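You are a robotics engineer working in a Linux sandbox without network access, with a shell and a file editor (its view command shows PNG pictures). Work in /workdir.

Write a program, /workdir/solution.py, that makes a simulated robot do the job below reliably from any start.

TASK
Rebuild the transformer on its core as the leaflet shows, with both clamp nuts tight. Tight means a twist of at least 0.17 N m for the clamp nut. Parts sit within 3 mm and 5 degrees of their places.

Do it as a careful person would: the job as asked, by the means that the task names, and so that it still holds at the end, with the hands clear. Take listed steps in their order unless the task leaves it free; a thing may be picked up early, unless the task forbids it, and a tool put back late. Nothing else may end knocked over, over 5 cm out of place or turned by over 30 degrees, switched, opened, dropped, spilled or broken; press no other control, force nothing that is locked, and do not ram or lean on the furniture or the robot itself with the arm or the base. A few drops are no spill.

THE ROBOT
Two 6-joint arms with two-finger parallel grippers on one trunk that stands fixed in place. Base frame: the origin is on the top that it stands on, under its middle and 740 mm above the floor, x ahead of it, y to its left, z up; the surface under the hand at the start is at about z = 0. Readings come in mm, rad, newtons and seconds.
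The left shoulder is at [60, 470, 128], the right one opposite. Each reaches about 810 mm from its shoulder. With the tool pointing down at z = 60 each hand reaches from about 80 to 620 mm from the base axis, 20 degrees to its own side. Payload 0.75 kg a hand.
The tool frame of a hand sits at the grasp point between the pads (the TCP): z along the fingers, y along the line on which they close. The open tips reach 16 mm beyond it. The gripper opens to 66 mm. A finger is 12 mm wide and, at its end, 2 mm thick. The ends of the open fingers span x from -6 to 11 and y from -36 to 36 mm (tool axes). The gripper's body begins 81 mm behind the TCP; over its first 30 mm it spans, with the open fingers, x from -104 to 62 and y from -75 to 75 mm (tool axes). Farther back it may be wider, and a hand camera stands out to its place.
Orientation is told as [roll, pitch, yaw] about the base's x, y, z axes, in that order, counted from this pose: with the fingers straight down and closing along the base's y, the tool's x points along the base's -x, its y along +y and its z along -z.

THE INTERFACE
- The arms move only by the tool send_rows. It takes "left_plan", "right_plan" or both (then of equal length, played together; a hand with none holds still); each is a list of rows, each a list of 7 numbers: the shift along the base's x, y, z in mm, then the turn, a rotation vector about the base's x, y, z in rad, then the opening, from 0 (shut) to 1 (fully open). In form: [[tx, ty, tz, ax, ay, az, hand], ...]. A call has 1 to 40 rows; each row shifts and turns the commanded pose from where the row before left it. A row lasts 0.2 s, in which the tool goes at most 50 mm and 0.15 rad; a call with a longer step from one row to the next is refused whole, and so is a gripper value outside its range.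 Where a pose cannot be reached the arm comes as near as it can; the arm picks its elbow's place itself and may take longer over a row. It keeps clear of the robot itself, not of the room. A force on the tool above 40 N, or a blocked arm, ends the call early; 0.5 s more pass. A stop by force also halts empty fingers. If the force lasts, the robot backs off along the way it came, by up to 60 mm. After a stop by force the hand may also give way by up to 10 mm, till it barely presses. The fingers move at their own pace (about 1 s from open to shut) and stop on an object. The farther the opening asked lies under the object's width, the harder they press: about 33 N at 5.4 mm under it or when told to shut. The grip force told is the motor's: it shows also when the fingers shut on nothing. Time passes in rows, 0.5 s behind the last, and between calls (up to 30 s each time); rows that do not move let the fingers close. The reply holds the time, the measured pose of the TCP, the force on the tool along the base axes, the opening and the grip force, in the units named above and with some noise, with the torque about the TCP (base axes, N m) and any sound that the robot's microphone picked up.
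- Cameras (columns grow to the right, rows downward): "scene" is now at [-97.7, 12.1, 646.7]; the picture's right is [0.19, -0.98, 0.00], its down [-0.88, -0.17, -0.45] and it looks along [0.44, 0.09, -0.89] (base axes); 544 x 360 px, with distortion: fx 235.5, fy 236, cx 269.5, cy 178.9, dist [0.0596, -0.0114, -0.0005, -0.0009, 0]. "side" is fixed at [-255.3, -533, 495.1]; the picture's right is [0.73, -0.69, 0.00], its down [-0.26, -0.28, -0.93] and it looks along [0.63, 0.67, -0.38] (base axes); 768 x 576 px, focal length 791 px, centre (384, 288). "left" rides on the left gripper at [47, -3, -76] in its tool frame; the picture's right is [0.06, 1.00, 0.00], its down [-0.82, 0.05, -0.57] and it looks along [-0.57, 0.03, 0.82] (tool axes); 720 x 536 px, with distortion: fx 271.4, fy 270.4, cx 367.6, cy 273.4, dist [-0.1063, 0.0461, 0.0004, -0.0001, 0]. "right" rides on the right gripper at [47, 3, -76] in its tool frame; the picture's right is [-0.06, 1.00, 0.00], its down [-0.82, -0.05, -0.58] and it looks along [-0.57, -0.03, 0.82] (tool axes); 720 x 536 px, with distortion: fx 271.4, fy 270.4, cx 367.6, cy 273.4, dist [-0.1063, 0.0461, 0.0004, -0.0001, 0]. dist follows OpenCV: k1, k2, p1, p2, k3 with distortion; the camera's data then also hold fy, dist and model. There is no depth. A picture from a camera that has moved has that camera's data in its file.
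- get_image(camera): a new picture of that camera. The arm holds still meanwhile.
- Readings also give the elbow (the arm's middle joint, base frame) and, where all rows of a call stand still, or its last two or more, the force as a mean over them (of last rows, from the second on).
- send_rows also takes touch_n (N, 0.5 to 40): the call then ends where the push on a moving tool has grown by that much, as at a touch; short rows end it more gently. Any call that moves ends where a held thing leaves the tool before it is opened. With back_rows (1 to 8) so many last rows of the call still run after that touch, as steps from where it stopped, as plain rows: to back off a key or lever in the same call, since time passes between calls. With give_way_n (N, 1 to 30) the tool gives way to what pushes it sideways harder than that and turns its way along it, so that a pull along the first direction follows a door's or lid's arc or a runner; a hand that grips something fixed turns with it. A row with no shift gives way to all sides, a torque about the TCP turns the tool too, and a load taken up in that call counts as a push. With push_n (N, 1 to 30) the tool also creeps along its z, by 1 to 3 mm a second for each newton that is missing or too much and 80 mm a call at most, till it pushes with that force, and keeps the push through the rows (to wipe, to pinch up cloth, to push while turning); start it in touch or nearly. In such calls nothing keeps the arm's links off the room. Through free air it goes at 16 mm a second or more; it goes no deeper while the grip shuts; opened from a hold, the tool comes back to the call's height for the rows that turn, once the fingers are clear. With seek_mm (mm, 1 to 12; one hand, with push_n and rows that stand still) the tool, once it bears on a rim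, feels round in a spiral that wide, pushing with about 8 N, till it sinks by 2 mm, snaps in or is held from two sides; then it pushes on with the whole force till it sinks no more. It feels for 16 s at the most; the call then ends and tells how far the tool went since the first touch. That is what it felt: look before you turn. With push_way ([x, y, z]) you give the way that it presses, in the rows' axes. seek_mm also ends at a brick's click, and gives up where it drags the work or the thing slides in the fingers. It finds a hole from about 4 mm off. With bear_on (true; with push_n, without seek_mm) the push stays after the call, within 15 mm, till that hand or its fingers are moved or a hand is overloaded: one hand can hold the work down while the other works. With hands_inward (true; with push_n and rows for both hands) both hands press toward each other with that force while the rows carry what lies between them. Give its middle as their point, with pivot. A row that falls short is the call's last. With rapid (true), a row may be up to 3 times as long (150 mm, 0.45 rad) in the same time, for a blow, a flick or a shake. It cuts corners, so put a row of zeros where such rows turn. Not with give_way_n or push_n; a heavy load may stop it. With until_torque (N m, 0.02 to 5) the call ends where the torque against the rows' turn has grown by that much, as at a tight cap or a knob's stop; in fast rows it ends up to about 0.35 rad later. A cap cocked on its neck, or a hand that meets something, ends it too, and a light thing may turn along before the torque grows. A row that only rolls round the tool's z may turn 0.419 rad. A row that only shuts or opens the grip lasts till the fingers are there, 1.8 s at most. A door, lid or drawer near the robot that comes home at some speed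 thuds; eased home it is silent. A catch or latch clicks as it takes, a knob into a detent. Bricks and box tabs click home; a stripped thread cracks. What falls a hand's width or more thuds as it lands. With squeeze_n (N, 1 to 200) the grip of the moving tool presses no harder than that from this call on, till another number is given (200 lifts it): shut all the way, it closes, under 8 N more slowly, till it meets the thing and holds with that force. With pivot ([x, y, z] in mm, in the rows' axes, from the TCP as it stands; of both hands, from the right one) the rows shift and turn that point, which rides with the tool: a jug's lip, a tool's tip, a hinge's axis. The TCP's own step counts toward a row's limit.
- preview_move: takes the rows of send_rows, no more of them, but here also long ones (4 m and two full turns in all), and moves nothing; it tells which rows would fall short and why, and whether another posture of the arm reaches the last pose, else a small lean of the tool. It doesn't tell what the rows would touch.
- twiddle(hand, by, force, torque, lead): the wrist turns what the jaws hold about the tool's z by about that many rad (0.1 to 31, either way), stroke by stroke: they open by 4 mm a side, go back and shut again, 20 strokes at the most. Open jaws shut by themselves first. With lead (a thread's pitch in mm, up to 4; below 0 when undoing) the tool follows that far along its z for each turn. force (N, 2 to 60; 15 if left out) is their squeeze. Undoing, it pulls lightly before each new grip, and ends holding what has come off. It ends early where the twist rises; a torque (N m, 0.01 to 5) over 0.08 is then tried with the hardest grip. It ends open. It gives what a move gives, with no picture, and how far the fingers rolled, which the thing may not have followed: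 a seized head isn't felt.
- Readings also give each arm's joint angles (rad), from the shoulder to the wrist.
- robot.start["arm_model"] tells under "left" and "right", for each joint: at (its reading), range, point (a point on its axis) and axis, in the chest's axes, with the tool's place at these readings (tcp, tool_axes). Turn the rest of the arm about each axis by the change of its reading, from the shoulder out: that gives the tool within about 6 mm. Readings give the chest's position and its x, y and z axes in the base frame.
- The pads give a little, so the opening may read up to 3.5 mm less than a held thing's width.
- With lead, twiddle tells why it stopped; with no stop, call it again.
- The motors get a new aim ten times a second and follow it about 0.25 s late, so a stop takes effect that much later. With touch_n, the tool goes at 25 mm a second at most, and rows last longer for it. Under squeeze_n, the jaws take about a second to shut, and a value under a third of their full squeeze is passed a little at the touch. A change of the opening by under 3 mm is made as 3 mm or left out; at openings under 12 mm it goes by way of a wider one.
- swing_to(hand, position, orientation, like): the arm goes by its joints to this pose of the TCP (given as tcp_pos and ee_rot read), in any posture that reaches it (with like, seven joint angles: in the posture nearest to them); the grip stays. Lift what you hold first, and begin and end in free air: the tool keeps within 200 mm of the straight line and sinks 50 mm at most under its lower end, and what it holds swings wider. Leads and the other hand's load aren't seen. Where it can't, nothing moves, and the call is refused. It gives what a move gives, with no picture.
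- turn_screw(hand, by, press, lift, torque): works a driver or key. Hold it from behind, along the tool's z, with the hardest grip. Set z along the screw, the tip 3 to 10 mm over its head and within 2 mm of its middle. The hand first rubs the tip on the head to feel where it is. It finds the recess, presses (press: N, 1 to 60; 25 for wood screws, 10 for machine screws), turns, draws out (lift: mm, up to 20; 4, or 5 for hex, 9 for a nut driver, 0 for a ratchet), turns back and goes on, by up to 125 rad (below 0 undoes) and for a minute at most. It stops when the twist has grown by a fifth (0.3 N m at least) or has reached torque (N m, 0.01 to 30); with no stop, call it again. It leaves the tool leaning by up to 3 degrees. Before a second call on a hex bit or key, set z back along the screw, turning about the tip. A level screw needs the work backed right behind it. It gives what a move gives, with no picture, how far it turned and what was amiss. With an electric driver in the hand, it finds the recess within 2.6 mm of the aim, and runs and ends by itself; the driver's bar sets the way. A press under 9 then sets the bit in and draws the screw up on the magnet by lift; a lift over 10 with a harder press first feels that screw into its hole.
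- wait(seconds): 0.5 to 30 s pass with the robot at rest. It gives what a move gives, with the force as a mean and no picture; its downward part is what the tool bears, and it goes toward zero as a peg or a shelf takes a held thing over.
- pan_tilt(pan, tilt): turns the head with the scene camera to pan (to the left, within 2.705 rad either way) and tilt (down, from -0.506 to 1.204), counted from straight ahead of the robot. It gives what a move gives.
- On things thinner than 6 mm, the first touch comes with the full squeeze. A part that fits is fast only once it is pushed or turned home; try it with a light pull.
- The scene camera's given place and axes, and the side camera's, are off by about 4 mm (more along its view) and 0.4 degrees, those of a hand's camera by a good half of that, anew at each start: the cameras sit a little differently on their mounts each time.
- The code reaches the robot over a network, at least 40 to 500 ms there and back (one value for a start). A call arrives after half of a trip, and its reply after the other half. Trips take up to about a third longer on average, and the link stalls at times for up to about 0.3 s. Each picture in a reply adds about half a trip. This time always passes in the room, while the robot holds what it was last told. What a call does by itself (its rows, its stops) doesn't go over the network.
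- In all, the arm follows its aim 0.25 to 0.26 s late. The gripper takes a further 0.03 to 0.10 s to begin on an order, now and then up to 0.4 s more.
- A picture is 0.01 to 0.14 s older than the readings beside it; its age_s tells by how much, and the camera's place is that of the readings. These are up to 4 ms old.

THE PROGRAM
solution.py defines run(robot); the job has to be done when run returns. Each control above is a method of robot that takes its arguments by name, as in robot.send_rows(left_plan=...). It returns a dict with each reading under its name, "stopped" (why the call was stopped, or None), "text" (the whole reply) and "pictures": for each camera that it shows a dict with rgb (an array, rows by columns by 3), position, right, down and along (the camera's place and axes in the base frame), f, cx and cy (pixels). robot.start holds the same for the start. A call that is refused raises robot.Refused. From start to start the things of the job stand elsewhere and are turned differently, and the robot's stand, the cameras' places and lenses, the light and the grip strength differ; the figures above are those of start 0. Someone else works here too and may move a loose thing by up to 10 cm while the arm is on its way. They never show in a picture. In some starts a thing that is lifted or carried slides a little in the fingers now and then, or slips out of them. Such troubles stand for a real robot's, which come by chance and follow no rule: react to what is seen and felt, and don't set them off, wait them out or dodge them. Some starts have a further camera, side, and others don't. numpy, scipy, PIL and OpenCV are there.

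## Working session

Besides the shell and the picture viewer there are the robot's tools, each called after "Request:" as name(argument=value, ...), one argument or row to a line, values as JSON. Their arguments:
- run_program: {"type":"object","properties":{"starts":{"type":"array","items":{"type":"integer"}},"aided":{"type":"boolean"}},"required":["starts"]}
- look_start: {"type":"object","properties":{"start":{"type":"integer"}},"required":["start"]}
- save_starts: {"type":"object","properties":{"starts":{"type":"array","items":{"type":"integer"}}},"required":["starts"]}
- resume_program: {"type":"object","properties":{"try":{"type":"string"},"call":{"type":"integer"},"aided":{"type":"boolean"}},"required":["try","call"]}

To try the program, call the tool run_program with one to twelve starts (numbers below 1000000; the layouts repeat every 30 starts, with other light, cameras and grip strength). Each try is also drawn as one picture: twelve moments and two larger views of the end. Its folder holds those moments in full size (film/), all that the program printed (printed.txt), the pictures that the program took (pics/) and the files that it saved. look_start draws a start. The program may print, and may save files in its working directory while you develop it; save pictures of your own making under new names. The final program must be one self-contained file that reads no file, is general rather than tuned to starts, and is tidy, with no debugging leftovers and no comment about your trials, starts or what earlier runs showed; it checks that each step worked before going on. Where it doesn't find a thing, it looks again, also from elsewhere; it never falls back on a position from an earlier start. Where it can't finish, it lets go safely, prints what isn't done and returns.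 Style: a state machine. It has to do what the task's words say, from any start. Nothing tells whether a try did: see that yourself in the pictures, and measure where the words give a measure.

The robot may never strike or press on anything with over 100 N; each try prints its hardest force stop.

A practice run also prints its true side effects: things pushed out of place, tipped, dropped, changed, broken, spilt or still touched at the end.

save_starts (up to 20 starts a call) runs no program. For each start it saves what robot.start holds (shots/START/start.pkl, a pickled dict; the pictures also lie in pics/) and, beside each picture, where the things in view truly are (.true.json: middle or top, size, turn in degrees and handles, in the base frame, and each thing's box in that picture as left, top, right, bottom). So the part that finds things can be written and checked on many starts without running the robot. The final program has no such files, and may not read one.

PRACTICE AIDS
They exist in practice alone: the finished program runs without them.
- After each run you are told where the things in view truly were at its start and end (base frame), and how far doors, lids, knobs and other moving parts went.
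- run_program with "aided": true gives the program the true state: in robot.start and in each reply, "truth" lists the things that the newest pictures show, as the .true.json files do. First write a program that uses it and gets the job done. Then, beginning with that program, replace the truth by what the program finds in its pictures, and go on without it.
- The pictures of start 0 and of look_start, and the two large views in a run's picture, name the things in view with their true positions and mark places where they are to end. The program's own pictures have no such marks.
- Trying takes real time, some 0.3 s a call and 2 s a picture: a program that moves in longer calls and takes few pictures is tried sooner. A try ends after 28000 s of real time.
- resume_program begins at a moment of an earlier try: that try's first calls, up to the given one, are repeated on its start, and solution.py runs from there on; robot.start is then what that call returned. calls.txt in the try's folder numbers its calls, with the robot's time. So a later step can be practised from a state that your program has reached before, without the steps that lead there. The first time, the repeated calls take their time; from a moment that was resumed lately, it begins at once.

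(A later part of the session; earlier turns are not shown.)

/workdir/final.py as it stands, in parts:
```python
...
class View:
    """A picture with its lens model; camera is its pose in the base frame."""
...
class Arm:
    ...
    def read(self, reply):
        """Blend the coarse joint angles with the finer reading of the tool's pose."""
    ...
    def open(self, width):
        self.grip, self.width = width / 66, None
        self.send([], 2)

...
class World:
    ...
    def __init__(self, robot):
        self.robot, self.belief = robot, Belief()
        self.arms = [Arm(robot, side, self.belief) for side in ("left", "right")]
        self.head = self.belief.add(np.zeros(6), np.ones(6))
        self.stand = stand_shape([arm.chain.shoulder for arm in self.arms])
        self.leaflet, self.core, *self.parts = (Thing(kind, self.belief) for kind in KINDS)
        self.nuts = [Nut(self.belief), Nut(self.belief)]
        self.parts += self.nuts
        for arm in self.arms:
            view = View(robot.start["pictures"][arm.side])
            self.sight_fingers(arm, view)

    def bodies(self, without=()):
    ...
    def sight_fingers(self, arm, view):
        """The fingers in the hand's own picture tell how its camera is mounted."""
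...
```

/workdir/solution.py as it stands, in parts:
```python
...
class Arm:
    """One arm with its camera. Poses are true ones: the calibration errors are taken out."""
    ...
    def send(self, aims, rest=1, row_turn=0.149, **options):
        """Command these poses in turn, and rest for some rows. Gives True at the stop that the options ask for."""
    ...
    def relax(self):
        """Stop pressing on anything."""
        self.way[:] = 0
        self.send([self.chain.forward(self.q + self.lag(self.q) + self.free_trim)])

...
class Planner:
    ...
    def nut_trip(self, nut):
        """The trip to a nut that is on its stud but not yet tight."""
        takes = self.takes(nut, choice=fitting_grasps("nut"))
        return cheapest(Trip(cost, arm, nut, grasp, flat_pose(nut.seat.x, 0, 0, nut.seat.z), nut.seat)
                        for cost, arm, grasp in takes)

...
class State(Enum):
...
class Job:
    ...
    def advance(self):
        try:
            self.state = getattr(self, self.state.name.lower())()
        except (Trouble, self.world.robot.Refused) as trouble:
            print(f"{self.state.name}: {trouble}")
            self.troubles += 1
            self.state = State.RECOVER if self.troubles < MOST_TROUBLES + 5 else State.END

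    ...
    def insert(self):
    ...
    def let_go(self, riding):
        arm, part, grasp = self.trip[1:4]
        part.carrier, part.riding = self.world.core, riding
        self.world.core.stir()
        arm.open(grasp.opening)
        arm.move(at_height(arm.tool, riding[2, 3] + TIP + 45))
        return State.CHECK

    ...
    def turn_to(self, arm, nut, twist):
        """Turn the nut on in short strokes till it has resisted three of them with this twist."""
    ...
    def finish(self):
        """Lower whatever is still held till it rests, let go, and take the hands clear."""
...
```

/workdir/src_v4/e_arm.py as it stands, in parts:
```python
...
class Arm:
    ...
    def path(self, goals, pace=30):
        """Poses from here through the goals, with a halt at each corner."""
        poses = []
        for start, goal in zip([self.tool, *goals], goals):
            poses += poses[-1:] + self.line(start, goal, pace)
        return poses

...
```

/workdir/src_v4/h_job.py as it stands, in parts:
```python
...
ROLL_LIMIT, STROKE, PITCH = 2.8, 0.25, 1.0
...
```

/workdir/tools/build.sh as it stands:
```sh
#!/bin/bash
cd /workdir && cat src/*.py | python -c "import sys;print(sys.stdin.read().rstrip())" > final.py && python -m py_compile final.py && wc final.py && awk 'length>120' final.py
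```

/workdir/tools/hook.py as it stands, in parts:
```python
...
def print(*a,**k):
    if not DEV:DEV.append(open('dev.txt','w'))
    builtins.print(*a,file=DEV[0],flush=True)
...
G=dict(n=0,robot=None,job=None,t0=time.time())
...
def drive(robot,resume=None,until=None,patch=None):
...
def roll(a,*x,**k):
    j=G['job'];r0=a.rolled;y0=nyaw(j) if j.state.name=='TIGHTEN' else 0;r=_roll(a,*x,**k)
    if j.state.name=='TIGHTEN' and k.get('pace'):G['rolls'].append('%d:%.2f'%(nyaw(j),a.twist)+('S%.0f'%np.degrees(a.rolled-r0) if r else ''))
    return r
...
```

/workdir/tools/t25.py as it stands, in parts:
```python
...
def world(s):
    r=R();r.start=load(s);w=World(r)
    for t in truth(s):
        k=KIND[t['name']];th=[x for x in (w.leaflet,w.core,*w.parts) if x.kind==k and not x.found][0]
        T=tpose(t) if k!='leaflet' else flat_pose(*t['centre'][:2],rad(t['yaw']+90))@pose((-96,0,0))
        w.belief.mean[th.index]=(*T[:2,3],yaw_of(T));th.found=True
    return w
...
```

```bash
cd /workdir && for d in runs/042_*; do echo "=== $d"; grep -E "STROKE" $d/dev.txt | cut -c1-200; done | head -70
```

```text
=== runs/042_start1
  STROKE left sq29 (0.145,) 171:0.03 159:0.01 147:0.02 136:0.02 125:0.02 113:0.05 102:0.11 90:0.05 79:0.04 67:0.08 56:0.05 45:0.06 34:0.15 31:0.13 30:0.13 30:0.17 29:0.12 29:0.15 28:0.10 28:0.14 27:0.
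  STROKE left sq29 pressed 15:0.05 4:0.08 353:0.00 342:0.08 331:0.07 w0.1 z94.7 16 calls
  STROKE left sq29 pressed 321:0.06 310:0.01 299:0.06 288:0.06 277:0.07 w0.4 z94.3 15 calls
  STROKE left sq29 (0.17,) 277:0.17 277:0.15 277:0.12 277:0.16 277:0.16 277:0.23 277:0.15 277:0.14 277:0.13 277:0.13 277:0.24 277:0.24 w-4.4 z98.9 29 calls
  STROKE left sq30 (0.145,) 144:0.07 144:0.08 143:0.18 143:0.20 143:0.22 w-0.8 z101.0 16 calls
  STROKE left sq29 pressed 133:0.08 122:0.05 111:0.08 100:0.10 89:0.08 w0.8 z95.7 18 calls
  STROKE left sq29 pressed 79:0.06 69:0.12 59:0.04 48:0.07 37:0.07 w1.6 z95.8 22 calls
  STROKE left sq29 (0.17,) 37:0.18 37:0.14 37:0.21 37:0.22 w-0.6 z99.2 13 calls
=== runs/042_start42
  STROKE left sq21 (0.145,) 4:0.01 353:0.02 342:0.02 330:0.01 319:0.03 307:-0.01 296:0.05 285:0.08 280:0.14 277:0.13 277:0.15 276:0.09 276:0.14 276:0.15 275:0.13 275:0.15 274:0.11 274:0.15 273:0.15 27
  STROKE left sq21 pressed 261:0.17 251:0.22 240:0.24 229:0.25 218:0.30 w1.1 z95.1 21 calls
  STROKE left sq21 pressed 208:0.08 197:0.10 186:0.22 175:0.23 164:0.23 w-0.8 z94.9 17 calls
  STROKE left sq21 (0.17,) 164:0.15 164:0.12 164:0.16 164:0.13 164:0.17 164:0.18 164:0.14 164:0.15 164:0.17 164:0.14 164:0.20 164:0.19 w-3.9 z97.6 20 calls
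  STROKE left sq21 (0.145,) 144:0.15 144:0.09 144:0.16 144:0.15 144:0.12 143:0.13 143:0.15 143:0.14 143:0.18 143:0.13 143:0.17 w1.4 z100.5 30 calls
  STROKE left sq22 pressed 134:0.05 123:0.09 113:0.18 102:0.23 91:0.27 w0.1 z95.5 17 calls
  STROKE left sq21 pressed 81:0.08 70:0.10 59:0.13 49:0.28 37:0.17 w-0.4 z95.7 19 calls
  STROKE left sq21 (0.17,) 37:0.09 37:0.17 37:0.17 37:0.16 37:0.16 37:0.15 37:0.09 37:0.15 37:0.15 37:0.13 37:0.16 37:0.19 37:0.13 37:0.19 37:0.18 37:0.13 37:0.17 37:0.13 37:0.10 37:0.26 w-2.5 z101.3 
=== runs/042_start43
  STROKE left sq33 (0.145,) 284:0.06 273:0.09 262:0.05 250:0.04 239:0.01 228:0.01 216:0.01 205:0.08 193:0.04 182:0.08 171:0.07 160:0.16 155:0.17 152:0.14 150:0.13 148:0.12 146:0.17 w-1.0 z100.0 30 cal
  STROKE left sq33 pressed 138:0.12 127:0.07 116:0.12 105:0.12 95:0.17 w1.1 z95.5 19 calls
  STROKE left sq33 pressed 89:0.13 78:0.17 68:0.17 58:0.19 49:0.23 w2.3 z95.3 18 calls
  STROKE left sq33 (0.17,) 49:0.16 49:0.29 49:0.29 49:0.25 w-0.2 z99.5 17 calls
=== runs/042_start44
  STROKE left sq33 (0.145,) 281:0.02 269:0.04 258:0.06 247:0.03 235:0.04 224:0.07 212:0.04 202:0.11 198:0.22 193:0.26 189:0.35 w-2.5 z101.0 23 calls
  STROKE left sq33 pressed 179:0.04 168:0.11 157:0.09 146:0.12 136:0.21 w-0.3 z94.9 15 calls
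  STROKE left sq33 pressed 126:0.10 115:0.13 104:0.14 93:0.16 83:0.19 w-0.7 z94.9 21 calls
  STROKE left sq33 (0.17,) 83:0.19 83:0.24 83:0.20 w1.9 z100.4 13 calls
  STROKE right sq33 (0.145,) 351:0.14 351:0.14 351:0.20 350:0.20 350:0.19 w-0.3 z99.1 14 calls
  STROKE right sq33 pressed 344:0.09 333:0.07 322:0.06 311:0.05 300:0.11 w-0.4 z94.9 19 calls
  STROKE right sq33 pressed 289:0.03 279:0.06 268:0.09 257:0.09 246:0.10 w1.0 z94.7 28 calls
  STROKE right sq33 (0.17,) 246:0.23 246:0.24 246:0.29 w1.8 z101.8 30 calls
=== runs/042_start45
  STROKE right sq33 (0.145,) 253:0.03 241:0.03 230:0.00 218:0.02 207:0.05 196:0.01 184:0.04 173:0.12 164:0.20 161:0.21 160:0.15 160:0.15 159:0.20 w0.3 z98.1 22 calls
  STROKE right sq33 pressed 149:0.09 138:0.13 127:0.16 116:0.18 105:0.27 w0.5 z95.6 18 calls
  STROKE right sq33 pressed 96:0.07 85:0.13 75:0.17 64:0.21 53:0.17 w1.3 z95.4 17 calls
  STROKE right sq33 (0.17,) 53:0.25 53:0.23 53:0.25 w2.1 z98.8 18 calls
  STROKE right sq34 (0.145,) 311:0.24 311:0.19 310:0.16 w1.1 z100.4 15 calls
  STROKE right sq32 pressed 300:0.09 289:0.12 277:0.09 267:0.16 256:0.13 w0.3 z95.5 16 calls
  STROKE right sq33 pressed 246:0.06 236:0.10 224:0.11 214:0.15 204:0.24 w-0.2 z95.4 15 calls
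  STROKE right sq33 (0.17,) 204:0.22 204:0.24 204:0.29 w0.4 z97.4 11 calls
=== runs/042_start46
  STROKE right sq23 (0.145,) 179:0.10 168:0.02 156:0.04 145:0.05 133:0.07 122:0.00 111:0.07 100:0.16 96:0.21 95:0.17 w-0.4 z97.2 18 calls
  STROKE right sq23 pressed 85:0.07 73:0.07 63:0.11 52:0.16 40:0.10 w-0.2 z96.3 14 calls
  STROKE right sq23 pressed 30:0.06 19:0.17 9:0.18 358:0.22 346:0.11 w0.2 z95.9 17 calls
  STROKE right sq23 (0.17,) 346:0.11 346:0.15 346:0.21 346:0.12 346:0.16 346:0.20 346:0.12 346:0.26 w0.4 z101.5 21 calls
  STROKE right sq23 (0.145,) 97:0.15 97:0.20 97:0.23 97:0.19 w0.5 z98.9 12 calls
  STROKE right sq23 pressed 86:0.11 76:0.13 64:0.07 53:0.12 43:0.16 w0.6 z95.9 15 calls
  STROKE right sq23 pressed 32:0.03 21:0.09 10:0.14 0:0.13 349:0.19 w1.3 z95.9 22 calls
  STROKE right sq23 (0.17,) 349:0.14 349:0.19 349:0.26 349:0.25 w0.2 z98.0 11 calls
=== runs/042_start47
  STROKE left sq33 (0.145,) 289:-0.01 277:0.05 265:0.05 254:0.03 243:0.03 231:0.03 220:0.15 210:0.16 203:0.26 202:0.19 w-1.2 z97.4 21 calls
  STROKE left sq33 pressed 191:0.10 180:0.07 169:0.08 158:0.08 147:0.09 w0.0 z95.6 19 calls
  STROKE left sq33 pressed 136:0.11 125:0.09 114:0.06 103:0.07 92:0.10 w-0.0 z95.6 17 calls
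  STROKE left sq32 (0.17,) 92:0.17 92:0.18 92:0.15 92:0.23 92:0.28 w1.2 z100.0 29 calls
  STROKE right sq33 (0.145,) 335:0.22 334:0.25 333:0.24 w1.6 z100.3 18 calls
  STROKE right sq33 pressed  w2.6 z98.3 13 calls
  STROKE right sq33 pressed 323:0.07 312:0.11 301:0.12 290:0.20 279:0.21 w1.2 z95.8 17 calls
  STROKE right sq33 pressed 268:0.08 257:0.08 246:0.10 236:0.16 225:0.18 w0.6 z95.9 19 calls
  STROKE right sq33 (0.17,) 225:0.27 225:0.26 225:0.29 w2.3 z99.3 14 calls
=== runs/042_start48
  STROKE left sq29 (0.145,) 293:0.06 282:0.03 270:0.02 259:0.02 248:0.01 236:0.02 225:0.04 216:0.11 209:0.17 206:0.26 202:0.24 w-2.9 z99.8 24 calls
  STROKE left sq29 pressed 196:0.01 185:0.03 174:0.08 163:0.05 152:0.11 w0.9 z95.3 25 calls
  STROKE left sq30 pressed 143:0.03 132:0.05 121:0.07 110:0.07 99:0.06 w0.7 z95.1 20 calls
  STROKE left sq30 (0.17,) 99:0.23 99:0.26 99:0.25 w0.8 z100.4 14 calls
  STROKE right sq30 (0.145,) 355:0.21 354:0.17 354:0.24 w0.3 z100.6 14 calls
  STROKE right sq30 pressed 343:0.03 332:0.07 321:0.07 310:0.08 299:0.06 w-0.1 z95.9 14 calls
  STROKE right sq29 pressed 289:0.06 278:0.12 267:0.11 256:0.14 245:0.15 w0.1 z95.9 20 calls
  STROKE right sq30 (0.17,) 245:0.23 245:0.20 245:0.19 w1.8 z99.8 22 calls
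=== runs/042_start49
```

```bash
cd /workdir && cat > tools/t70.py <<'E'
import sys; sys.path.insert(0,'/workdir/tools')
from hook import *
import hook
SQ=[200]
def close(self,width):
    self.grip,self.free_trim=0.0,self.trim
    sq=SQ[0] if width==23.6 else 200
    self.send([],6 if sq<200 else 2,squeeze_n=sq)
    self.width=width if -3.5<self.opening-width<2 else None
    hook.print('    closed',self.opening,self.reply[self.side+'_finger_force'])
    return self.width is not None
def run(robot):
    Arm.close=close;SQ[0]=20
    job=drive(robot,until=lambda j:j.state.name=='FINISH')
    SQ[0]=200;hook.print('  STROKE ---- full grip probe')
    for nut in job.world.nuts:
        job.trip=job.planner.nut_trip(nut);job.state=State.TAKE;job.advance()
        try: job.turn_to(job.trip.arm,nut,0.24)
        except Trouble as t: hook.print('  STROKE fail',t,' '.join(G['rolls']));G['rolls'].clear()
        job.trip.arm.relax();job.let_go(nut.on_stud)
    job.finish()
E
sed -i "s/y0=nyaw(j) if j.state.name=='TIGHTEN' else 0;//; s/if j.state.name=='TIGHTEN' and k.get('pace')/if j.state.name in('TIGHTEN','RUN_NUT') and k.get('pace')/" tools/hook.py && cp tools/t70.py solution.py
```

```text
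(no output)
```

Request:
run_program(
  starts=[44,45,47],
  aided=true,
)

```text
start 44: the program ran to its end; ended at 3023 s after 1899 calls; force stops 0; side effects: none; picture: runs/045_start44/film.png
truly, at the start (base frame, mm): transformer core middle [341.0, 29.0, 53.0], turned -67.0 degrees; bare winding middle [360.0, 208.0, 10.0], turned 98.0 degrees; taped winding middle [354.0, -216.0, 10.0], turned 165.0 degrees; iron yoke middle [95.0, 216.0, 8.0], turned 81.0 degrees; clamp bar middle [115.0, 48.0, 5.0], turned -108.0 degrees; small iron shunt middle [255.0, -217.0, 5.0], turned 149.0 degrees; small iron shunt middle [214.0, 81.0, 5.0], turned -41.0 degrees; clamp nut middle [284.0, -138.0, 7.0], turned -126.0 degrees; clamp nut middle [209.0, -52.0, 7.0], turned 126.0 degrees; leaflet middle [574.0, 167.0, 133.0], turned -92.0 degrees
truly, at the end (base frame, mm): transformer core middle [340.0, 28.0, 53.0], turned -68.0 degrees; bare winding middle [340.0, 27.0, 33.0], turned 112.0 degrees; taped winding middle [340.0, 28.0, 61.0], turned -68.0 degrees; iron yoke middle [340.0, 27.0, 79.0], turned 111.0 degrees; clamp bar middle [339.0, 28.0, 92.0], turned -68.0 degrees; small iron shunt middle [330.0, 49.0, 47.0], turned -68.0 degrees; small iron shunt middle [348.0, 5.0, 47.0], turned -68.0 degrees; clamp nut middle [365.0, -35.0, 104.0], turned 83.0 degrees; clamp nut middle [315.0, 91.0, 104.0], turned -49.0 degrees; leaflet middle [574.0, 167.0, 133.0], turned -92.0 degrees
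c22 TAKE: the bare winding isn't where it was
c638 TIGHTEN: the nut doesn't hold 0.145 N m
c978 TIGHTEN: the nut doesn't hold 0.17 N m
c1074 TIGHTEN: the nut doesn't hold 0.145 N m
c1581 TIGHTEN: the nut doesn't hold 0.17 N m
c1807 TIGHTEN: the nut doesn't hold 0.17 N m
c1812 Not done: a nut isn't tight
real 2914 s

start 45: the program ran to its end; ended at 1490 s after 1015 calls; force stops 0; side effects: none; picture: runs/045_start45/film.png
truly, at the start (base frame, mm): transformer core middle [156.0, -99.0, 53.0], turned 21.0 degrees; bare winding middle [342.0, 270.0, 10.0], turned 80.0 degrees; taped winding middle [470.0, -73.0, 10.0], turned -89.0 degrees; iron yoke middle [181.0, 145.0, 8.0], turned -160.0 degrees; clamp bar middle [406.0, 149.0, 5.0], turned 20.0 degrees; small iron shunt middle [315.0, -250.0, 5.0], turned 22.0 degrees; small iron shunt middle [273.0, 132.0, 5.0], turned 93.0 degrees; clamp nut middle [357.0, -44.0, 7.0], turned -123.0 degrees; clamp nut middle [409.0, 9.0, 7.0], turned -177.0 degrees; leaflet middle [656.0, 163.0, 133.0], turned -92.0 degrees
truly, at the end (base frame, mm): transformer core middle [163.0, -118.0, 53.0], turned 11.0 degrees; bare winding middle [164.0, -118.0, 33.0], turned 11.0 degrees; taped winding middle [164.0, -119.0, 61.0], turned -169.0 degrees; iron yoke middle [163.0, -119.0, 79.0], turned -170.0 degrees; clamp bar middle [164.0, -118.0, 92.0], turned 10.0 degrees; small iron shunt middle [140.0, -123.0, 47.0], turned -169.0 degrees; small iron shunt middle [188.0, -114.0, 47.0], turned 11.0 degrees; clamp nut middle [96.0, -131.0, 104.0], turned -137.0 degrees; clamp nut middle [230.0, -106.0, 104.0], turned 71.0 degrees
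c86 CARRY: the part slipped out of the fingers
c138 CARRY: the part slipped out of the fingers
c943 Done: all parts are seated and both nuts are tight.
real 1261 s

start 47: the program ran to its end; ended at 1609 s after 915 calls; force stops 0; side effects: none; picture: runs/045_start47/film.png
truly, at the start (base frame, mm): transformer core middle [371.0, 28.0, 53.0], turned -94.0 degrees; bare winding middle [290.0, 195.0, 10.0], turned 161.0 degrees; taped winding middle [392.0, -163.0, 10.0], turned 107.0 degrees; iron yoke middle [239.0, -150.0, 8.0], turned 82.0 degrees; clamp bar middle [185.0, -11.0, 5.0], turned -42.0 degrees; small iron shunt middle [479.0, -118.0, 5.0], turned 114.0 degrees; small iron shunt middle [329.0, -245.0, 5.0], turned 27.0 degrees; clamp nut middle [388.0, 172.0, 7.0], turned 170.0 degrees; clamp nut middle [458.0, 33.0, 7.0], turned 137.0 degrees; leaflet middle [636.0, 74.0, 133.0], turned -84.0 degrees
truly, at the end (base frame, mm): transformer core middle [368.0, 30.0, 53.0], turned -92.0 degrees; bare winding middle [368.0, 30.0, 33.0], turned 88.0 degrees; taped winding middle [367.0, 30.0, 61.0], turned 88.0 degrees; iron yoke middle [368.0, 29.0, 79.0], turned 88.0 degrees; clamp bar middle [367.0, 30.0, 92.0], turned -92.0 degrees; small iron shunt middle [369.0, 53.0, 47.0], turned 88.0 degrees; small iron shunt middle [367.0, 6.0, 47.0], turned 88.0 degrees; clamp nut middle [365.0, -38.0, 104.0], turned 139.0 degrees; clamp nut middle [370.0, 98.0, 104.0], turned -3.0 degrees
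c854 Done: all parts are seated and both nuts are tight.
real 1348 s
```

```bash
cd /workdir && cp final.py solution.py && for d in runs/045_*; do echo "=== $d"; grep -E "STROKE|!!" $d/dev.txt | cut -c1-360; done
```

```text
=== runs/045_start44
!! TAKE: the bare winding isn't where it was
!! TIGHTEN: the nut doesn't hold 0.145 N m
  STROKE left sq18 (0.145,) 282:0.05 271:0.05 259:0.04 248:0.06 237:0.08 225:0.12 217:-0.01 206:0.13 202:0.12 198:0.19 197:0.14 196:0.12 196:0.11 196:0.14 195:0.11 195:0.07 195:0.11 193:0.12 193:0.10 193:0.11 192:0.11 192:0.11 192:0.09 192:0.07 192:0.11 191:0.12 191:0.13 191:0.16 191:0.11 191:0.14 190:0.12 190:0.12 190:0.05 189:0.12 189:0.09 189:0.11 189:0.1
  STROKE left sq18 pressed 174:0.10 163:0.09 153:0.27 142:0.26 131:0.18 w-0.8 z95.2 16 calls
  STROKE left sq18 pressed 121:0.11 111:0.14 100:0.19 93:0.22 89:0.24 w-1.9 z95.1 20 calls
!! TIGHTEN: the nut doesn't hold 0.17 N m
!! TIGHTEN: the nut doesn't hold 0.145 N m
  STROKE left sq19 (0.145,) 89:0.12 89:0.11 89:0.14 89:0.17 90:0.17 90:0.14 90:0.08 90:0.16 90:0.11 90:0.12 90:0.14 90:0.16 90:0.14 90:0.10 90:0.11 90:0.07 90:0.13 90:0.12 90:0.18 90:0.12 90:0.10 90:0.12 90:0.17 90:0.11 90:0.20 90:0.17 90:0.13 90:0.07 90:0.11 90:0.13 90:0.14 90:0.14 90:0.13 90:0.16 90:0.11 90:0.17 90:0.11 90:0.15 90:0.13 90:0.11 90:0.12 90:0
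  STROKE left sq18 pressed 81:0.18 70:0.15 60:0.20 55:0.25 w-2.8 z95.0 20 calls
  STROKE left sq20 pressed 46:0.14 36:0.20 31:0.26 21:0.25 16:0.26 w-2.2 z95.0 19 calls
  STROKE left sq17 (0.17,) 16:0.09 16:0.15 16:0.15 16:0.12 16:0.16 16:0.13 16:0.14 16:0.12 16:0.11 16:0.15 16:0.12 16:-0.02 16:0.09 16:0.11 16:0.16 16:0.16 16:0.14 16:0.17 16:0.08 16:0.16 16:0.18 16:0.09 16:0.16 16:0.10 16:0.11 16:0.18 16:0.08 16:0.14 16:0.11 16:0.15 16:0.14 16:0.07 16:0.10 16:0.12 16:0.09 16:0.13 16:0.07 16:0.15 16:0.16 16:0.09 16:0.07 16:0
  STROKE right sq20 (0.145,) 357:0.15 357:0.12 357:0.13 357:0.16 357:0.08 357:0.17 357:0.09 354:0.08 348:0.10 337:0.04 325:0.06 314:0.06 303:0.07 291:0.06 280:0.06 269:0.03 258:0.10 246:0.08 235:0.09 224:0.05 213:0.06 202:0.07 191:0.10 182:0.09 182:0.13 182:0.14 182:0.11 182:0.07 182:0.24 w-3.1 z101.6 70 calls
  STROKE right sq19 pressed  w2.9 z94.7 13 calls
  STROKE right sq18 pressed 174:0.17 164:0.17 154:0.24 151:0.26 151:0.19 w3.0 z94.4 20 calls
  STROKE right sq19 pressed 151:0.28 151:0.25 151:0.24 151:0.21 151:0.22 w1.5 z94.6 17 calls
!! TIGHTEN: the nut doesn't hold 0.17 N m
  STROKE right sq17 (0.145,) 151:0.10 151:0.13 151:0.05 151:0.07 151:0.16 151:0.15 151:0.17 151:0.06 151:0.17 151:0.18 151:0.07 151:0.16 151:0.17 151:0.09 151:0.17 151:0.14 151:0.15 151:0.20 151:0.09 151:0.16 151:0.09 151:0.13 151:0.13 151:0.10 151:0.13 151:0.09 151:0.11 151:0.12 151:0.08 151:0.14 151:0.09 151:0.12 151:0.15 151:0.09 151:0.06 151:0.17 151:0.0
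  STROKE right sq18 pressed 151:0.23 151:0.26 151:0.26 151:0.26 151:0.31 w0.7 z94.7 15 calls
  STROKE right sq18 pressed 151:0.26 151:0.17 151:0.29 151:0.15 151:0.19 w0.5 z94.5 19 calls
!! TIGHTEN: the nut doesn't hold 0.17 N m
!! Not done: a nut isn't tight
  STROKE ---- full grip probe
  STROKE left sq33 (0.24,) 151:0.09 151:0.10 151:0.18 151:0.09 151:0.15 151:0.11 151:0.16 151:0.10 151:0.12 151:0.15 151:0.11 151:0.15 151:0.16 151:0.16 151:0.12 151:0.08 151:0.17 151:0.12 151:0.12 151:0.16 151:0.09 151:0.08 151:0.24 151:0.10 151:0.15 151:0.14 151:0.11 151:0.12 151:0.09 151:0.10 151:0.21 151:0.12 151:0.15 151:0.10 151:0.14 151:0.13 151:0.13 
  STROKE right sq33 (0.24,) 151:0.16 151:0.22 151:0.16 151:0.26 151:0.34 151:0.31 w-4.4 z98.2 15 calls
=== runs/045_start45
!! CARRY: the part slipped out of the fingers
!! CARRY: the part slipped out of the fingers
  STROKE right sq18 (0.145,) 273:0.09 261:0.04 250:0.01 238:0.04 227:0.05 215:0.09 204:-0.01 192:0.03 182:0.12 177:0.09 171:0.08 170:0.16 169:0.03 169:0.11 169:0.13 168:0.13 168:0.05 167:0.17 167:0.18 w-0.6 z101.0 51 calls
  STROKE right sq18 pressed 157:0.13 145:0.14 135:0.16 124:0.13 113:0.18 w-1.0 z95.7 15 calls
  STROKE right sq18 pressed 104:0.14 92:0.13 82:0.16 71:0.14 60:0.14 w-0.3 z95.5 15 calls
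  STROKE right sq18 (0.17,) 60:0.14 60:0.12 60:0.12 60:0.23 60:0.17 60:0.10 60:0.11 60:0.21 60:0.18 60:0.14 60:0.17 60:0.12 60:0.15 60:0.15 60:0.17 60:0.18 60:0.12 60:0.23 w0.5 z97.9 67 calls
  STROKE right sq18 (0.145,) 319:0.11 318:0.08 318:0.14 318:0.26 318:0.18 318:0.09 318:0.16 w0.2 z98.9 26 calls
  STROKE right sq18 pressed 308:0.13 297:0.24 286:0.22 276:0.30 265:0.15 w-0.5 z95.6 14 calls
  STROKE right sq18 pressed 256:0.21 245:0.21 234:0.19 223:0.23 213:0.26 w0.4 z95.6 17 calls
  STROKE right sq18 (0.17,) 213:0.12 213:0.09 213:0.08 213:0.09 213:0.18 213:0.15 213:0.18 213:0.20 213:0.12 213:0.11 213:0.23 213:0.13 213:0.18 213:0.10 213:0.15 213:0.17 213:0.15 213:0.17 213:0.12 213:0.14 213:0.19 w-2.3 z98.3 65 calls
!! Done: all parts are seated and both nuts are tight.
  STROKE ---- full grip probe
  STROKE right sq34 (0.24,) 60:0.28 60:0.21 60:0.25 60:0.32 w-3.0 z100.6 20 calls
  STROKE right sq33 (0.24,) 213:0.18 213:0.18 212:0.22 212:0.27 212:0.24 212:0.26 212:0.23 212:0.27 w0.3 z98.0 28 calls
=== runs/045_start47
  STROKE left sq18 (0.145,) 313:0.05 302:-0.04 290:0.07 279:0.07 267:0.00 256:0.02 245:0.04 233:0.06 222:0.03 215:0.10 210:0.16 209:0.14 208:0.15 208:0.16 207:0.12 206:0.04 206:0.10 205:0.17 w-2.5 z101.7 42 calls
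  STROKE left sq18 pressed 200:0.16 190:0.20 w2.9 z95.7 17 calls
  STROKE left sq18 pressed 182:0.13 172:0.20 161:0.20 150:0.13 139:0.13 w1.0 z95.5 16 calls
  STROKE left sq18 pressed 132:0.14 121:0.15 110:0.14 99:0.07 88:0.12 w0.8 z95.3 20 calls
  STROKE left sq18 (0.17,) 88:0.16 88:0.10 88:0.15 88:0.17 88:0.15 88:0.13 88:0.14 88:0.12 88:0.08 88:0.14 88:0.18 88:0.19 88:0.17 88:0.20 88:0.20 w-4.4 z99.5 50 calls
  STROKE right sq19 (0.145,) 337:0.15 337:0.11 337:0.15 336:0.12 336:0.14 336:0.18 336:0.13 336:0.06 336:0.14 336:0.09 336:0.17 336:0.13 336:0.15 336:0.19 w-0.8 z95.9 34 calls
  STROKE right sq18 pressed 326:0.12 315:0.16 304:0.19 293:0.22 282:0.26 w0.9 z95.4 19 calls
  STROKE right sq18 pressed 272:0.12 261:0.14 250:0.16 240:0.18 232:0.18 w-1.0 z95.8 15 calls
  STROKE right sq19 (0.17,) 232:0.11 232:0.14 232:0.15 232:0.15 232:0.19 232:0.21 232:0.15 232:0.18 w3.1 z99.3 28 calls
!! Done: all parts are seated and both nuts are tight.
  STROKE ---- full grip probe
  STROKE right sq34 (0.24,) 232:0.14 232:0.26 231:0.26 231:0.25 w2.3 z100.9 19 calls
  STROKE left sq33 (0.24,) 89:0.20 89:0.25 89:0.25 89:0.22 89:0.29 89:0.32 w-3.0 z99.5 16 calls
```

```bash
cd /workdir && cmp solution.py final.py; f=runs/045_start44/dev.txt; grep -nE "== (RUN_NUT|TIGHTEN|CHECK|FINISH)|!!" $f | tail -32; echo; grep -E "STROKE left sq33" $f | rev | cut -c1-220 | rev; echo; grep -iE "crack|click|thud|sound|heard" $f | head
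```

```text
45:!! TAKE: the bare winding isn't where it was
96:== CHECK call 68 113s t=132 
146:== CHECK call 109 165s t=186 
215:== CHECK call 171 252s t=285 
281:== CHECK call 223 330s t=374 
325:== CHECK call 256 370s t=422 
365:== CHECK call 287 404s t=465 
411:== RUN_NUT call 321 447s t=514 
477:== CHECK call 432 591s t=699 
525:== RUN_NUT call 466 634s t=752 
581:== TIGHTEN call 536 732s t=882 
672:!! TIGHTEN: the nut doesn't hold 0.145 N m
689:== RUN_NUT call 658 946s t=1085 
690:== TIGHTEN call 659 948s t=1086 
942:!! TIGHTEN: the nut doesn't hold 0.17 N m
959:== RUN_NUT call 995 1485s t=1597 
960:== TIGHTEN call 996 1487s t=1598 
1035:!! TIGHTEN: the nut doesn't hold 0.145 N m
1052:== RUN_NUT call 1088 1686s t=1761 
1053:== TIGHTEN call 1089 1687s t=1762 
1234:== CHECK call 1325 2052s t=2118 
1252:== RUN_NUT call 1336 2068s t=2139 
1253:== TIGHTEN call 1337 2070s t=2140 
1446:!! TIGHTEN: the nut doesn't hold 0.17 N m
1463:== RUN_NUT call 1596 2530s t=2553 
1464:== TIGHTEN call 1597 2531s t=2555 
1640:!! TIGHTEN: the nut doesn't hold 0.17 N m
1646:!! Not done: a nut isn't tight

bash: rev: command not found
bash: rev: command not found
```

```bash
cd /workdir && f=runs/045_start44/dev.txt; grep -E "STROKE left sq33" $f | python -c "import sys;print(sys.stdin.read()[-230:])"; sed -n 1253,1345p $f | grep -E "roll|nut on core|closed|press" | cut -c1-170 | head -70
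```

```text
151:0.14 151:0.13 151:0.13 151:0.12 151:0.16 151:0.09 151:0.14 151:0.08 151:0.12 151:0.14 151:0.09 151:0.12 151:0.14 151:0.11 151:0.16 151:0.06 19:0.24 19:0.20 19:0.25 19:0.17 19:0.18 19:0.27 19:0.21 19:0.29 w-2.3 z100.8 39 calls

    roll [-0.53]  at -1.49 [369.5 -36.8 135.1] F [ 3  3 -2] tw -0.01 lead 0.006 ore 53/-68/0 bar 92/-68/0 nut 104/-71/0 nut 104/-52/0 op 44.3 
    closed 23.4 18.2
    nut on core [-67.81   0.15  96.73] gap 0.20
    roll [0.2]  at -1.30 [366.5 -37.1 117.9] F [10 14  0] tw 0.15 lead 0.024 ore 53/-68/0 bar 92/-68/0 nut 104/-71/0 nut 104/-52/0 op 23.4 
    roll [0.2]  at -1.11 [366.7 -36.9 117.9] F [ 9 12  1] tw 0.12 lead 0.025 ore 53/-68/0 bar 92/-68/0 nut 104/-71/0 nut 104/-52/0 op 23.4 
    roll [0.2]  at -0.91 [367.3 -38.3 118. ] F [ 9 12  0] tw 0.13 lead 0.029 ore 53/-68/0 bar 92/-68/0 nut 104/-71/0 nut 104/-52/0 op 23.4 
    roll [0.2]  at -0.70 [367.7 -39.6 118.2] F [7 8 1] tw 0.16 lead 0.024 ore 53/-68/0 bar 92/-68/0 nut 104/-71/0 nut 104/-52/0 op 23.0 
    roll [0.2]  at -0.51 [367.4 -39.8 118.4] F [2 4 0] tw 0.08 lead 0.026 ore 53/-68/0 bar 92/-68/0 nut 104/-71/0 nut 104/-52/0 op 23.4 
    roll [0.2]  at -0.31 [366.9 -41.8 118.5] F [-2 -5  0] tw 0.17 lead 0.031 ore 53/-68/0 bar 92/-68/0 nut 104/-71/0 nut 104/-52/0 op 23.0 
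    roll [-1.19]  at -1.49 [368.2 -35.8 133.6] F [2 1 2] tw -0.02 lead 0.004 ore 53/-68/0 bar 92/-68/0 nut 104/-71/0 nut 104/-52/0 op 43.9 
    closed 23.4 18.4
    nut on core [-67.81   0.19  96.56] gap 0.20
    roll [0.2]  at -1.31 [368.1 -38.9 113.8] F [ 0 -1  3] tw 0.09 lead 0.022 ore 53/-68/0 bar 92/-68/0 nut 104/-71/0 nut 104/-52/0 op 23.4 
    roll [0.2]  at -1.11 [368.1 -38.9 113.1] F [1 0 4] tw 0.08 lead 0.019 ore 53/-68/0 bar 92/-68/0 nut 104/-74/0 nut 103/-52/0 op 23.0 
    roll [0.2]  at -0.91 [368.  -39.  112.9] F [-2 -3  2] tw 0.10 lead 0.022 ore 53/-68/0 bar 92/-68/0 nut 104/-80/0 nut 103/-52/0 op 23.4 
    roll [0.2]  at -0.70 [367.8 -39.  113. ] F [-3 -6  0] tw 0.04 lead 0.016 ore 53/-68/0 bar 92/-68/0 nut 104/-91/0 nut 103/-52/0 op 23.4 
    roll [0.2]  at -0.51 [367.7 -39.1 112.9] F [-5 -5  1] tw 0.06 lead 0.021 ore 53/-68/0 bar 92/-68/0 nut 104/-103/0 nut 103/-52/0 op 23.0 
    roll [0.2]  at -0.30 [367.5 -39.  112.9] F [-7 -8  0] tw 0.06 lead 0.014 ore 53/-68/0 bar 92/-68/0 nut 104/-114/0 nut 103/-52/0 op 23.0 
    roll [0.2]  at -0.11 [367.4 -39.  112.8] F [-7 -9  0] tw 0.07 lead 0.022 ore 53/-68/0 bar 92/-68/0 nut 104/-125/0 nut 103/-52/0 op 23.4 
    roll [0.2]  at 0.09 [367.3 -38.9 112.7] F [1 2 4] tw 0.06 lead 0.019 ore 53/-68/0 bar 92/-68/0 nut 104/-137/0 nut 103/-51/0 op 23.4 
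    roll [0.2]  at 0.29 [367.2 -38.9 112.7] F [3 4 6] tw 0.06 lead 0.018 ore 53/-68/0 bar 92/-68/0 nut 104/-148/0 nut 103/-51/0 op 23.4 
    roll [0.2]  at 0.49 [367.1 -38.7 112.7] F [5 8 7] tw 0.03 lead 0.022 ore 53/-68/0 bar 92/-68/0 nut 104/-159/0 nut 103/-51/0 op 23.4 
    roll [0.2]  at 0.69 [366.9 -38.7 112.8] F [-1 -1  1] tw 0.10 lead 0.022 ore 53/-68/0 bar 92/-68/0 nut 104/-170/0 nut 103/-51/0 op 23.4 
    roll [0.2]  at 0.89 [366.8 -38.5 113. ] F [0 1 2] tw 0.08 lead 0.020 ore 53/-68/0 bar 92/-68/0 nut 104/178/0 nut 103/-51/0 op 23.4 
    roll [0.2]  at 1.09 [366.6 -38.3 112.9] F [-6 -7  0] tw 0.09 lead 0.019 ore 53/-68/0 bar 92/-68/0 nut 104/167/0 nut 103/-51/0 op 23.4 
    roll [0.2]  at 1.29 [366.7 -38.1 112.9] F [4 6 7] tw 0.05 lead 0.026 ore 53/-68/0 bar 92/-68/0 nut 104/156/0 nut 103/-51/0 op 23.4 
    roll [0.2]  at 1.49 [366.7 -38.  112.8] F [4 6 3] tw 0.06 lead 0.022 ore 53/-68/0 bar 92/-68/0 nut 104/145/0 nut 103/-51/0 op 23.4 
    roll [0.2]  at 1.69 [367.1 -37.7 112.8] F [4 4 4] tw 0.07 lead 0.023 ore 53/-68/0 bar 92/-68/0 nut 104/134/0 nut 103/-51/0 op 23.4 
    roll [0.2]  at 1.89 [366.9 -37.5 112.8] F [-6 -7  0] tw 0.10 lead 0.024 ore 53/-68/0 bar 92/-68/0 nut 104/123/0 nut 103/-51/0 op 23.4 
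    roll [0.2]  at 2.09 [366.7 -36.7 112.7] F [4 8 3] tw 0.09 lead 0.022 ore 53/-68/0 bar 92/-68/0 nut 104/114/0 nut 103/-50/0 op 23.4 
    roll [-3.58]  at -1.49 [369.  -38.  136.2] F [10 14  2] tw 0.00 lead 0.005 ore 53/-68/0 bar 92/-68/0 nut 104/114/0 nut 104/-50/0 op 44.3 
    closed 23.4 17.6
    nut on core [-67.87   0.2   96.45] gap 0.20
    roll [0.2]  at -1.30 [367.  -38.3 118.4] F [4 8 0] tw 0.13 lead 0.021 ore 53/-68/0 bar 92/-68/0 nut 104/114/0 nut 104/-50/0 op 23.4 
    roll [0.2]  at -1.11 [366.8 -37.9 118.7] F [4 5 0] tw 0.14 lead 0.028 ore 53/-68/0 bar 92/-68/0 nut 104/114/0 nut 104/-50/0 op 23.4 
    roll [0.2]  at -0.91 [367.3 -38.6 118.9] F [2 3 0] tw 0.11 lead 0.026 ore 53/-68/0 bar 92/-68/0 nut 104/114/0 nut 104/-50/0 op 23.4 
    roll [0.2]  at -0.70 [367.4 -38.7 119. ] F [-7 -8 -4] tw 0.07 lead 0.016 ore 53/-68/0 bar 92/-68/0 nut 104/114/0 nut 104/-50/0 op 23.0 
    roll [0.2]  at -0.52 [367.6 -40.6 119.3] F [4 4 0] tw 0.24 lead 0.038 ore 53/-68/0 bar 92/-68/0 nut 104/114/0 nut 104/-50/0 op 23.4 
    roll [-0.12]  at -0.64 [369.3 -36.4 131.8] F [-4 -5 -2] tw -0.02 lead 0.008 ore 53/-68/0 bar 92/-68/0 nut 104/114/0 nut 104/-50/0 op 44.3 
    closed 23.4 18.4
    nut on core [-67.75  -0.15  96.13] gap 0.20
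    press 3 calls [367.1 -34.9 112.3] F [-10 -17  20] lead [  3.  38. -11.   2.  -4.  12.] tilt [0.5 0. ]
  STROKE right sq19 pressed  w2.9 z94.7 13 calls
    roll [0.01]  at -0.64 [367.9 -35.6 134.9] F [ 2  3 -3] tw 0.01 lead 0.011 ore 53/-68/0 bar 92/-68/0 nut 104/114/0 nut 104/-50/0 op 44.3 
    closed 23.4 18.3
    nut on core [-67.84  -0.09  96.49] gap 0.20
    press 3 calls [367.3 -36.7 112.2] F [-12 -16  20] lead [ -0.  34. -12.   4.  -7.  14.] tilt [0.5 0.2]
    roll [0.19]  at -0.47 [367.6 -36.3 112.2] F [-10 -15  19] tw 0.17 lead 0.031 ore 53/-68/0 bar 92/-68/0 nut 104/106/0 nut 103/-50/0 op 23.4 
    roll [0.19]  at -0.27 [368.1 -36.2 112.1] F [ -8 -13  19] tw 0.17 lead 0.030 ore 53/-68/0 bar 92/-68/0 nut 104/96/0 nut 103/-50/0 op 23.4 
    roll [0.19]  at -0.09 [368.6 -36.2 112.1] F [ -6 -10  20] tw 0.24 lead 0.037 ore 53/-68/0 bar 92/-68/0 nut 104/86/0 nut 103/-50/0 op 23.4 
    roll [0.19]  at 0.10 [368.6 -36.6 112.2] F [-5 -9 21] tw 0.26 lead 0.039 ore 53/-68/0 bar 91/-68/0 nut 104/83/0 nut 103/-50/0 op 23.4 
    roll [0.19]  at 0.30 [370.3 -36.3 112.1] F [ 0 -1 23] tw 0.19 lead 0.034 ore 53/-68/0 bar 91/-68/0 nut 104/83/0 nut 103/-50/0 op 23.0 
  STROKE right sq18 pressed 174:0.17 164:0.17 154:0.24 151:0.26 151:0.19 w3.0 z94.4 20 calls
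    roll [-0.95]  at -0.64 [371.  -36.2 137.6] F [ 9 12  1] tw 0.00 lead 0.005 ore 53/-68/0 bar 92/-68/0 nut 104/83/0 nut 104/-50/0 op 44.3 
    closed 23.4 18.6
    nut on core [-67.73  -0.12  96.  ] gap 0.20
    press 3 calls [367.3 -37.  112.1] F [-12 -15  19] lead [ -3.  39. -23.  -0.   2.  11.] tilt [-0.2 -0.1]
    roll [0.19]  at -0.48 [367.6 -36.8 112.1] F [-2 -5 24] tw 0.28 lead 0.046 ore 53/-68/0 bar 91/-68/0 nut 104/83/0 nut 103/-50/0 op 23.4 
    roll [0.19]  at -0.28 [367.6 -38.1 112.3] F [-12 -18  19] tw 0.25 lead 0.038 ore 53/-68/0 bar 91/-68/0 nut 104/83/0 nut 103/-50/0 op 23.4 
    roll [0.19]  at -0.09 [368.  -37.7 112.3] F [-10 -15  17] tw 0.24 lead 0.036 ore 53/-68/0 bar 92/-68/0 nut 104/83/0 nut 103/-50/0 op 23.4 
    roll [0.19]  at 0.10 [368.4 -37.3 112.2] F [-5 -8 19] tw 0.21 lead 0.037 ore 53/-68/0 bar 92/-68/0 nut 104/83/0 nut 103/-50/0 op 23.0 
```

```bash
cd /workdir && python - <<'E'
p='src/a_geometry.py';s=open(p).read()
head='''"""Rebuilds the transformer on its core: bare winding, shunts, taped winding, yoke, clamp bar and both nuts.

The things are found by fitting edge models to the pictures, which also calibrates the arms. A planner picks arm and
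grasp for each part, and the state machine in Job takes, aligns, seats and checks one part after the other.
"""

'''
if not s.startswith('"""'): open(p,'w').write(head+s)
p='src/g_plan.py';s=open(p).read().rstrip('\n')+'\n\n\n';open(p,'w').write(s)
p='src/f_world.py';s=open(p).read()
s=s.replace('''            view = View(robot.start["pictures"][arm.side])
            self.sight_fingers(arm, view)
''','''            self.sight_fingers(arm, View(robot.start["pictures"][arm.side]))
''');open(p,'w').write(s)
E
tools/build.sh && cp final.py solution.py && cp final.py final_v2.py && diff final_v1.py solution.py
```

```text
 1973 11866 96830 final.py
0a1,6
> """Rebuilds the transformer on its core: bare winding, shunts, taped winding, yoke, clamp bar and both nuts.
> 
> The things are found by fitting edge models to the pictures, which also calibrates the arms. A planner picks arm and
> grasp for each part, and the state machine in Job takes, aligns, seats and checks one part after the other.
> """
> 
1093,1094c1099
<             view = View(robot.start["pictures"][arm.side])
<             self.sight_fingers(arm, view)
---
>             self.sight_fingers(arm, View(robot.start["pictures"][arm.side]))
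1409a1415
> 
```

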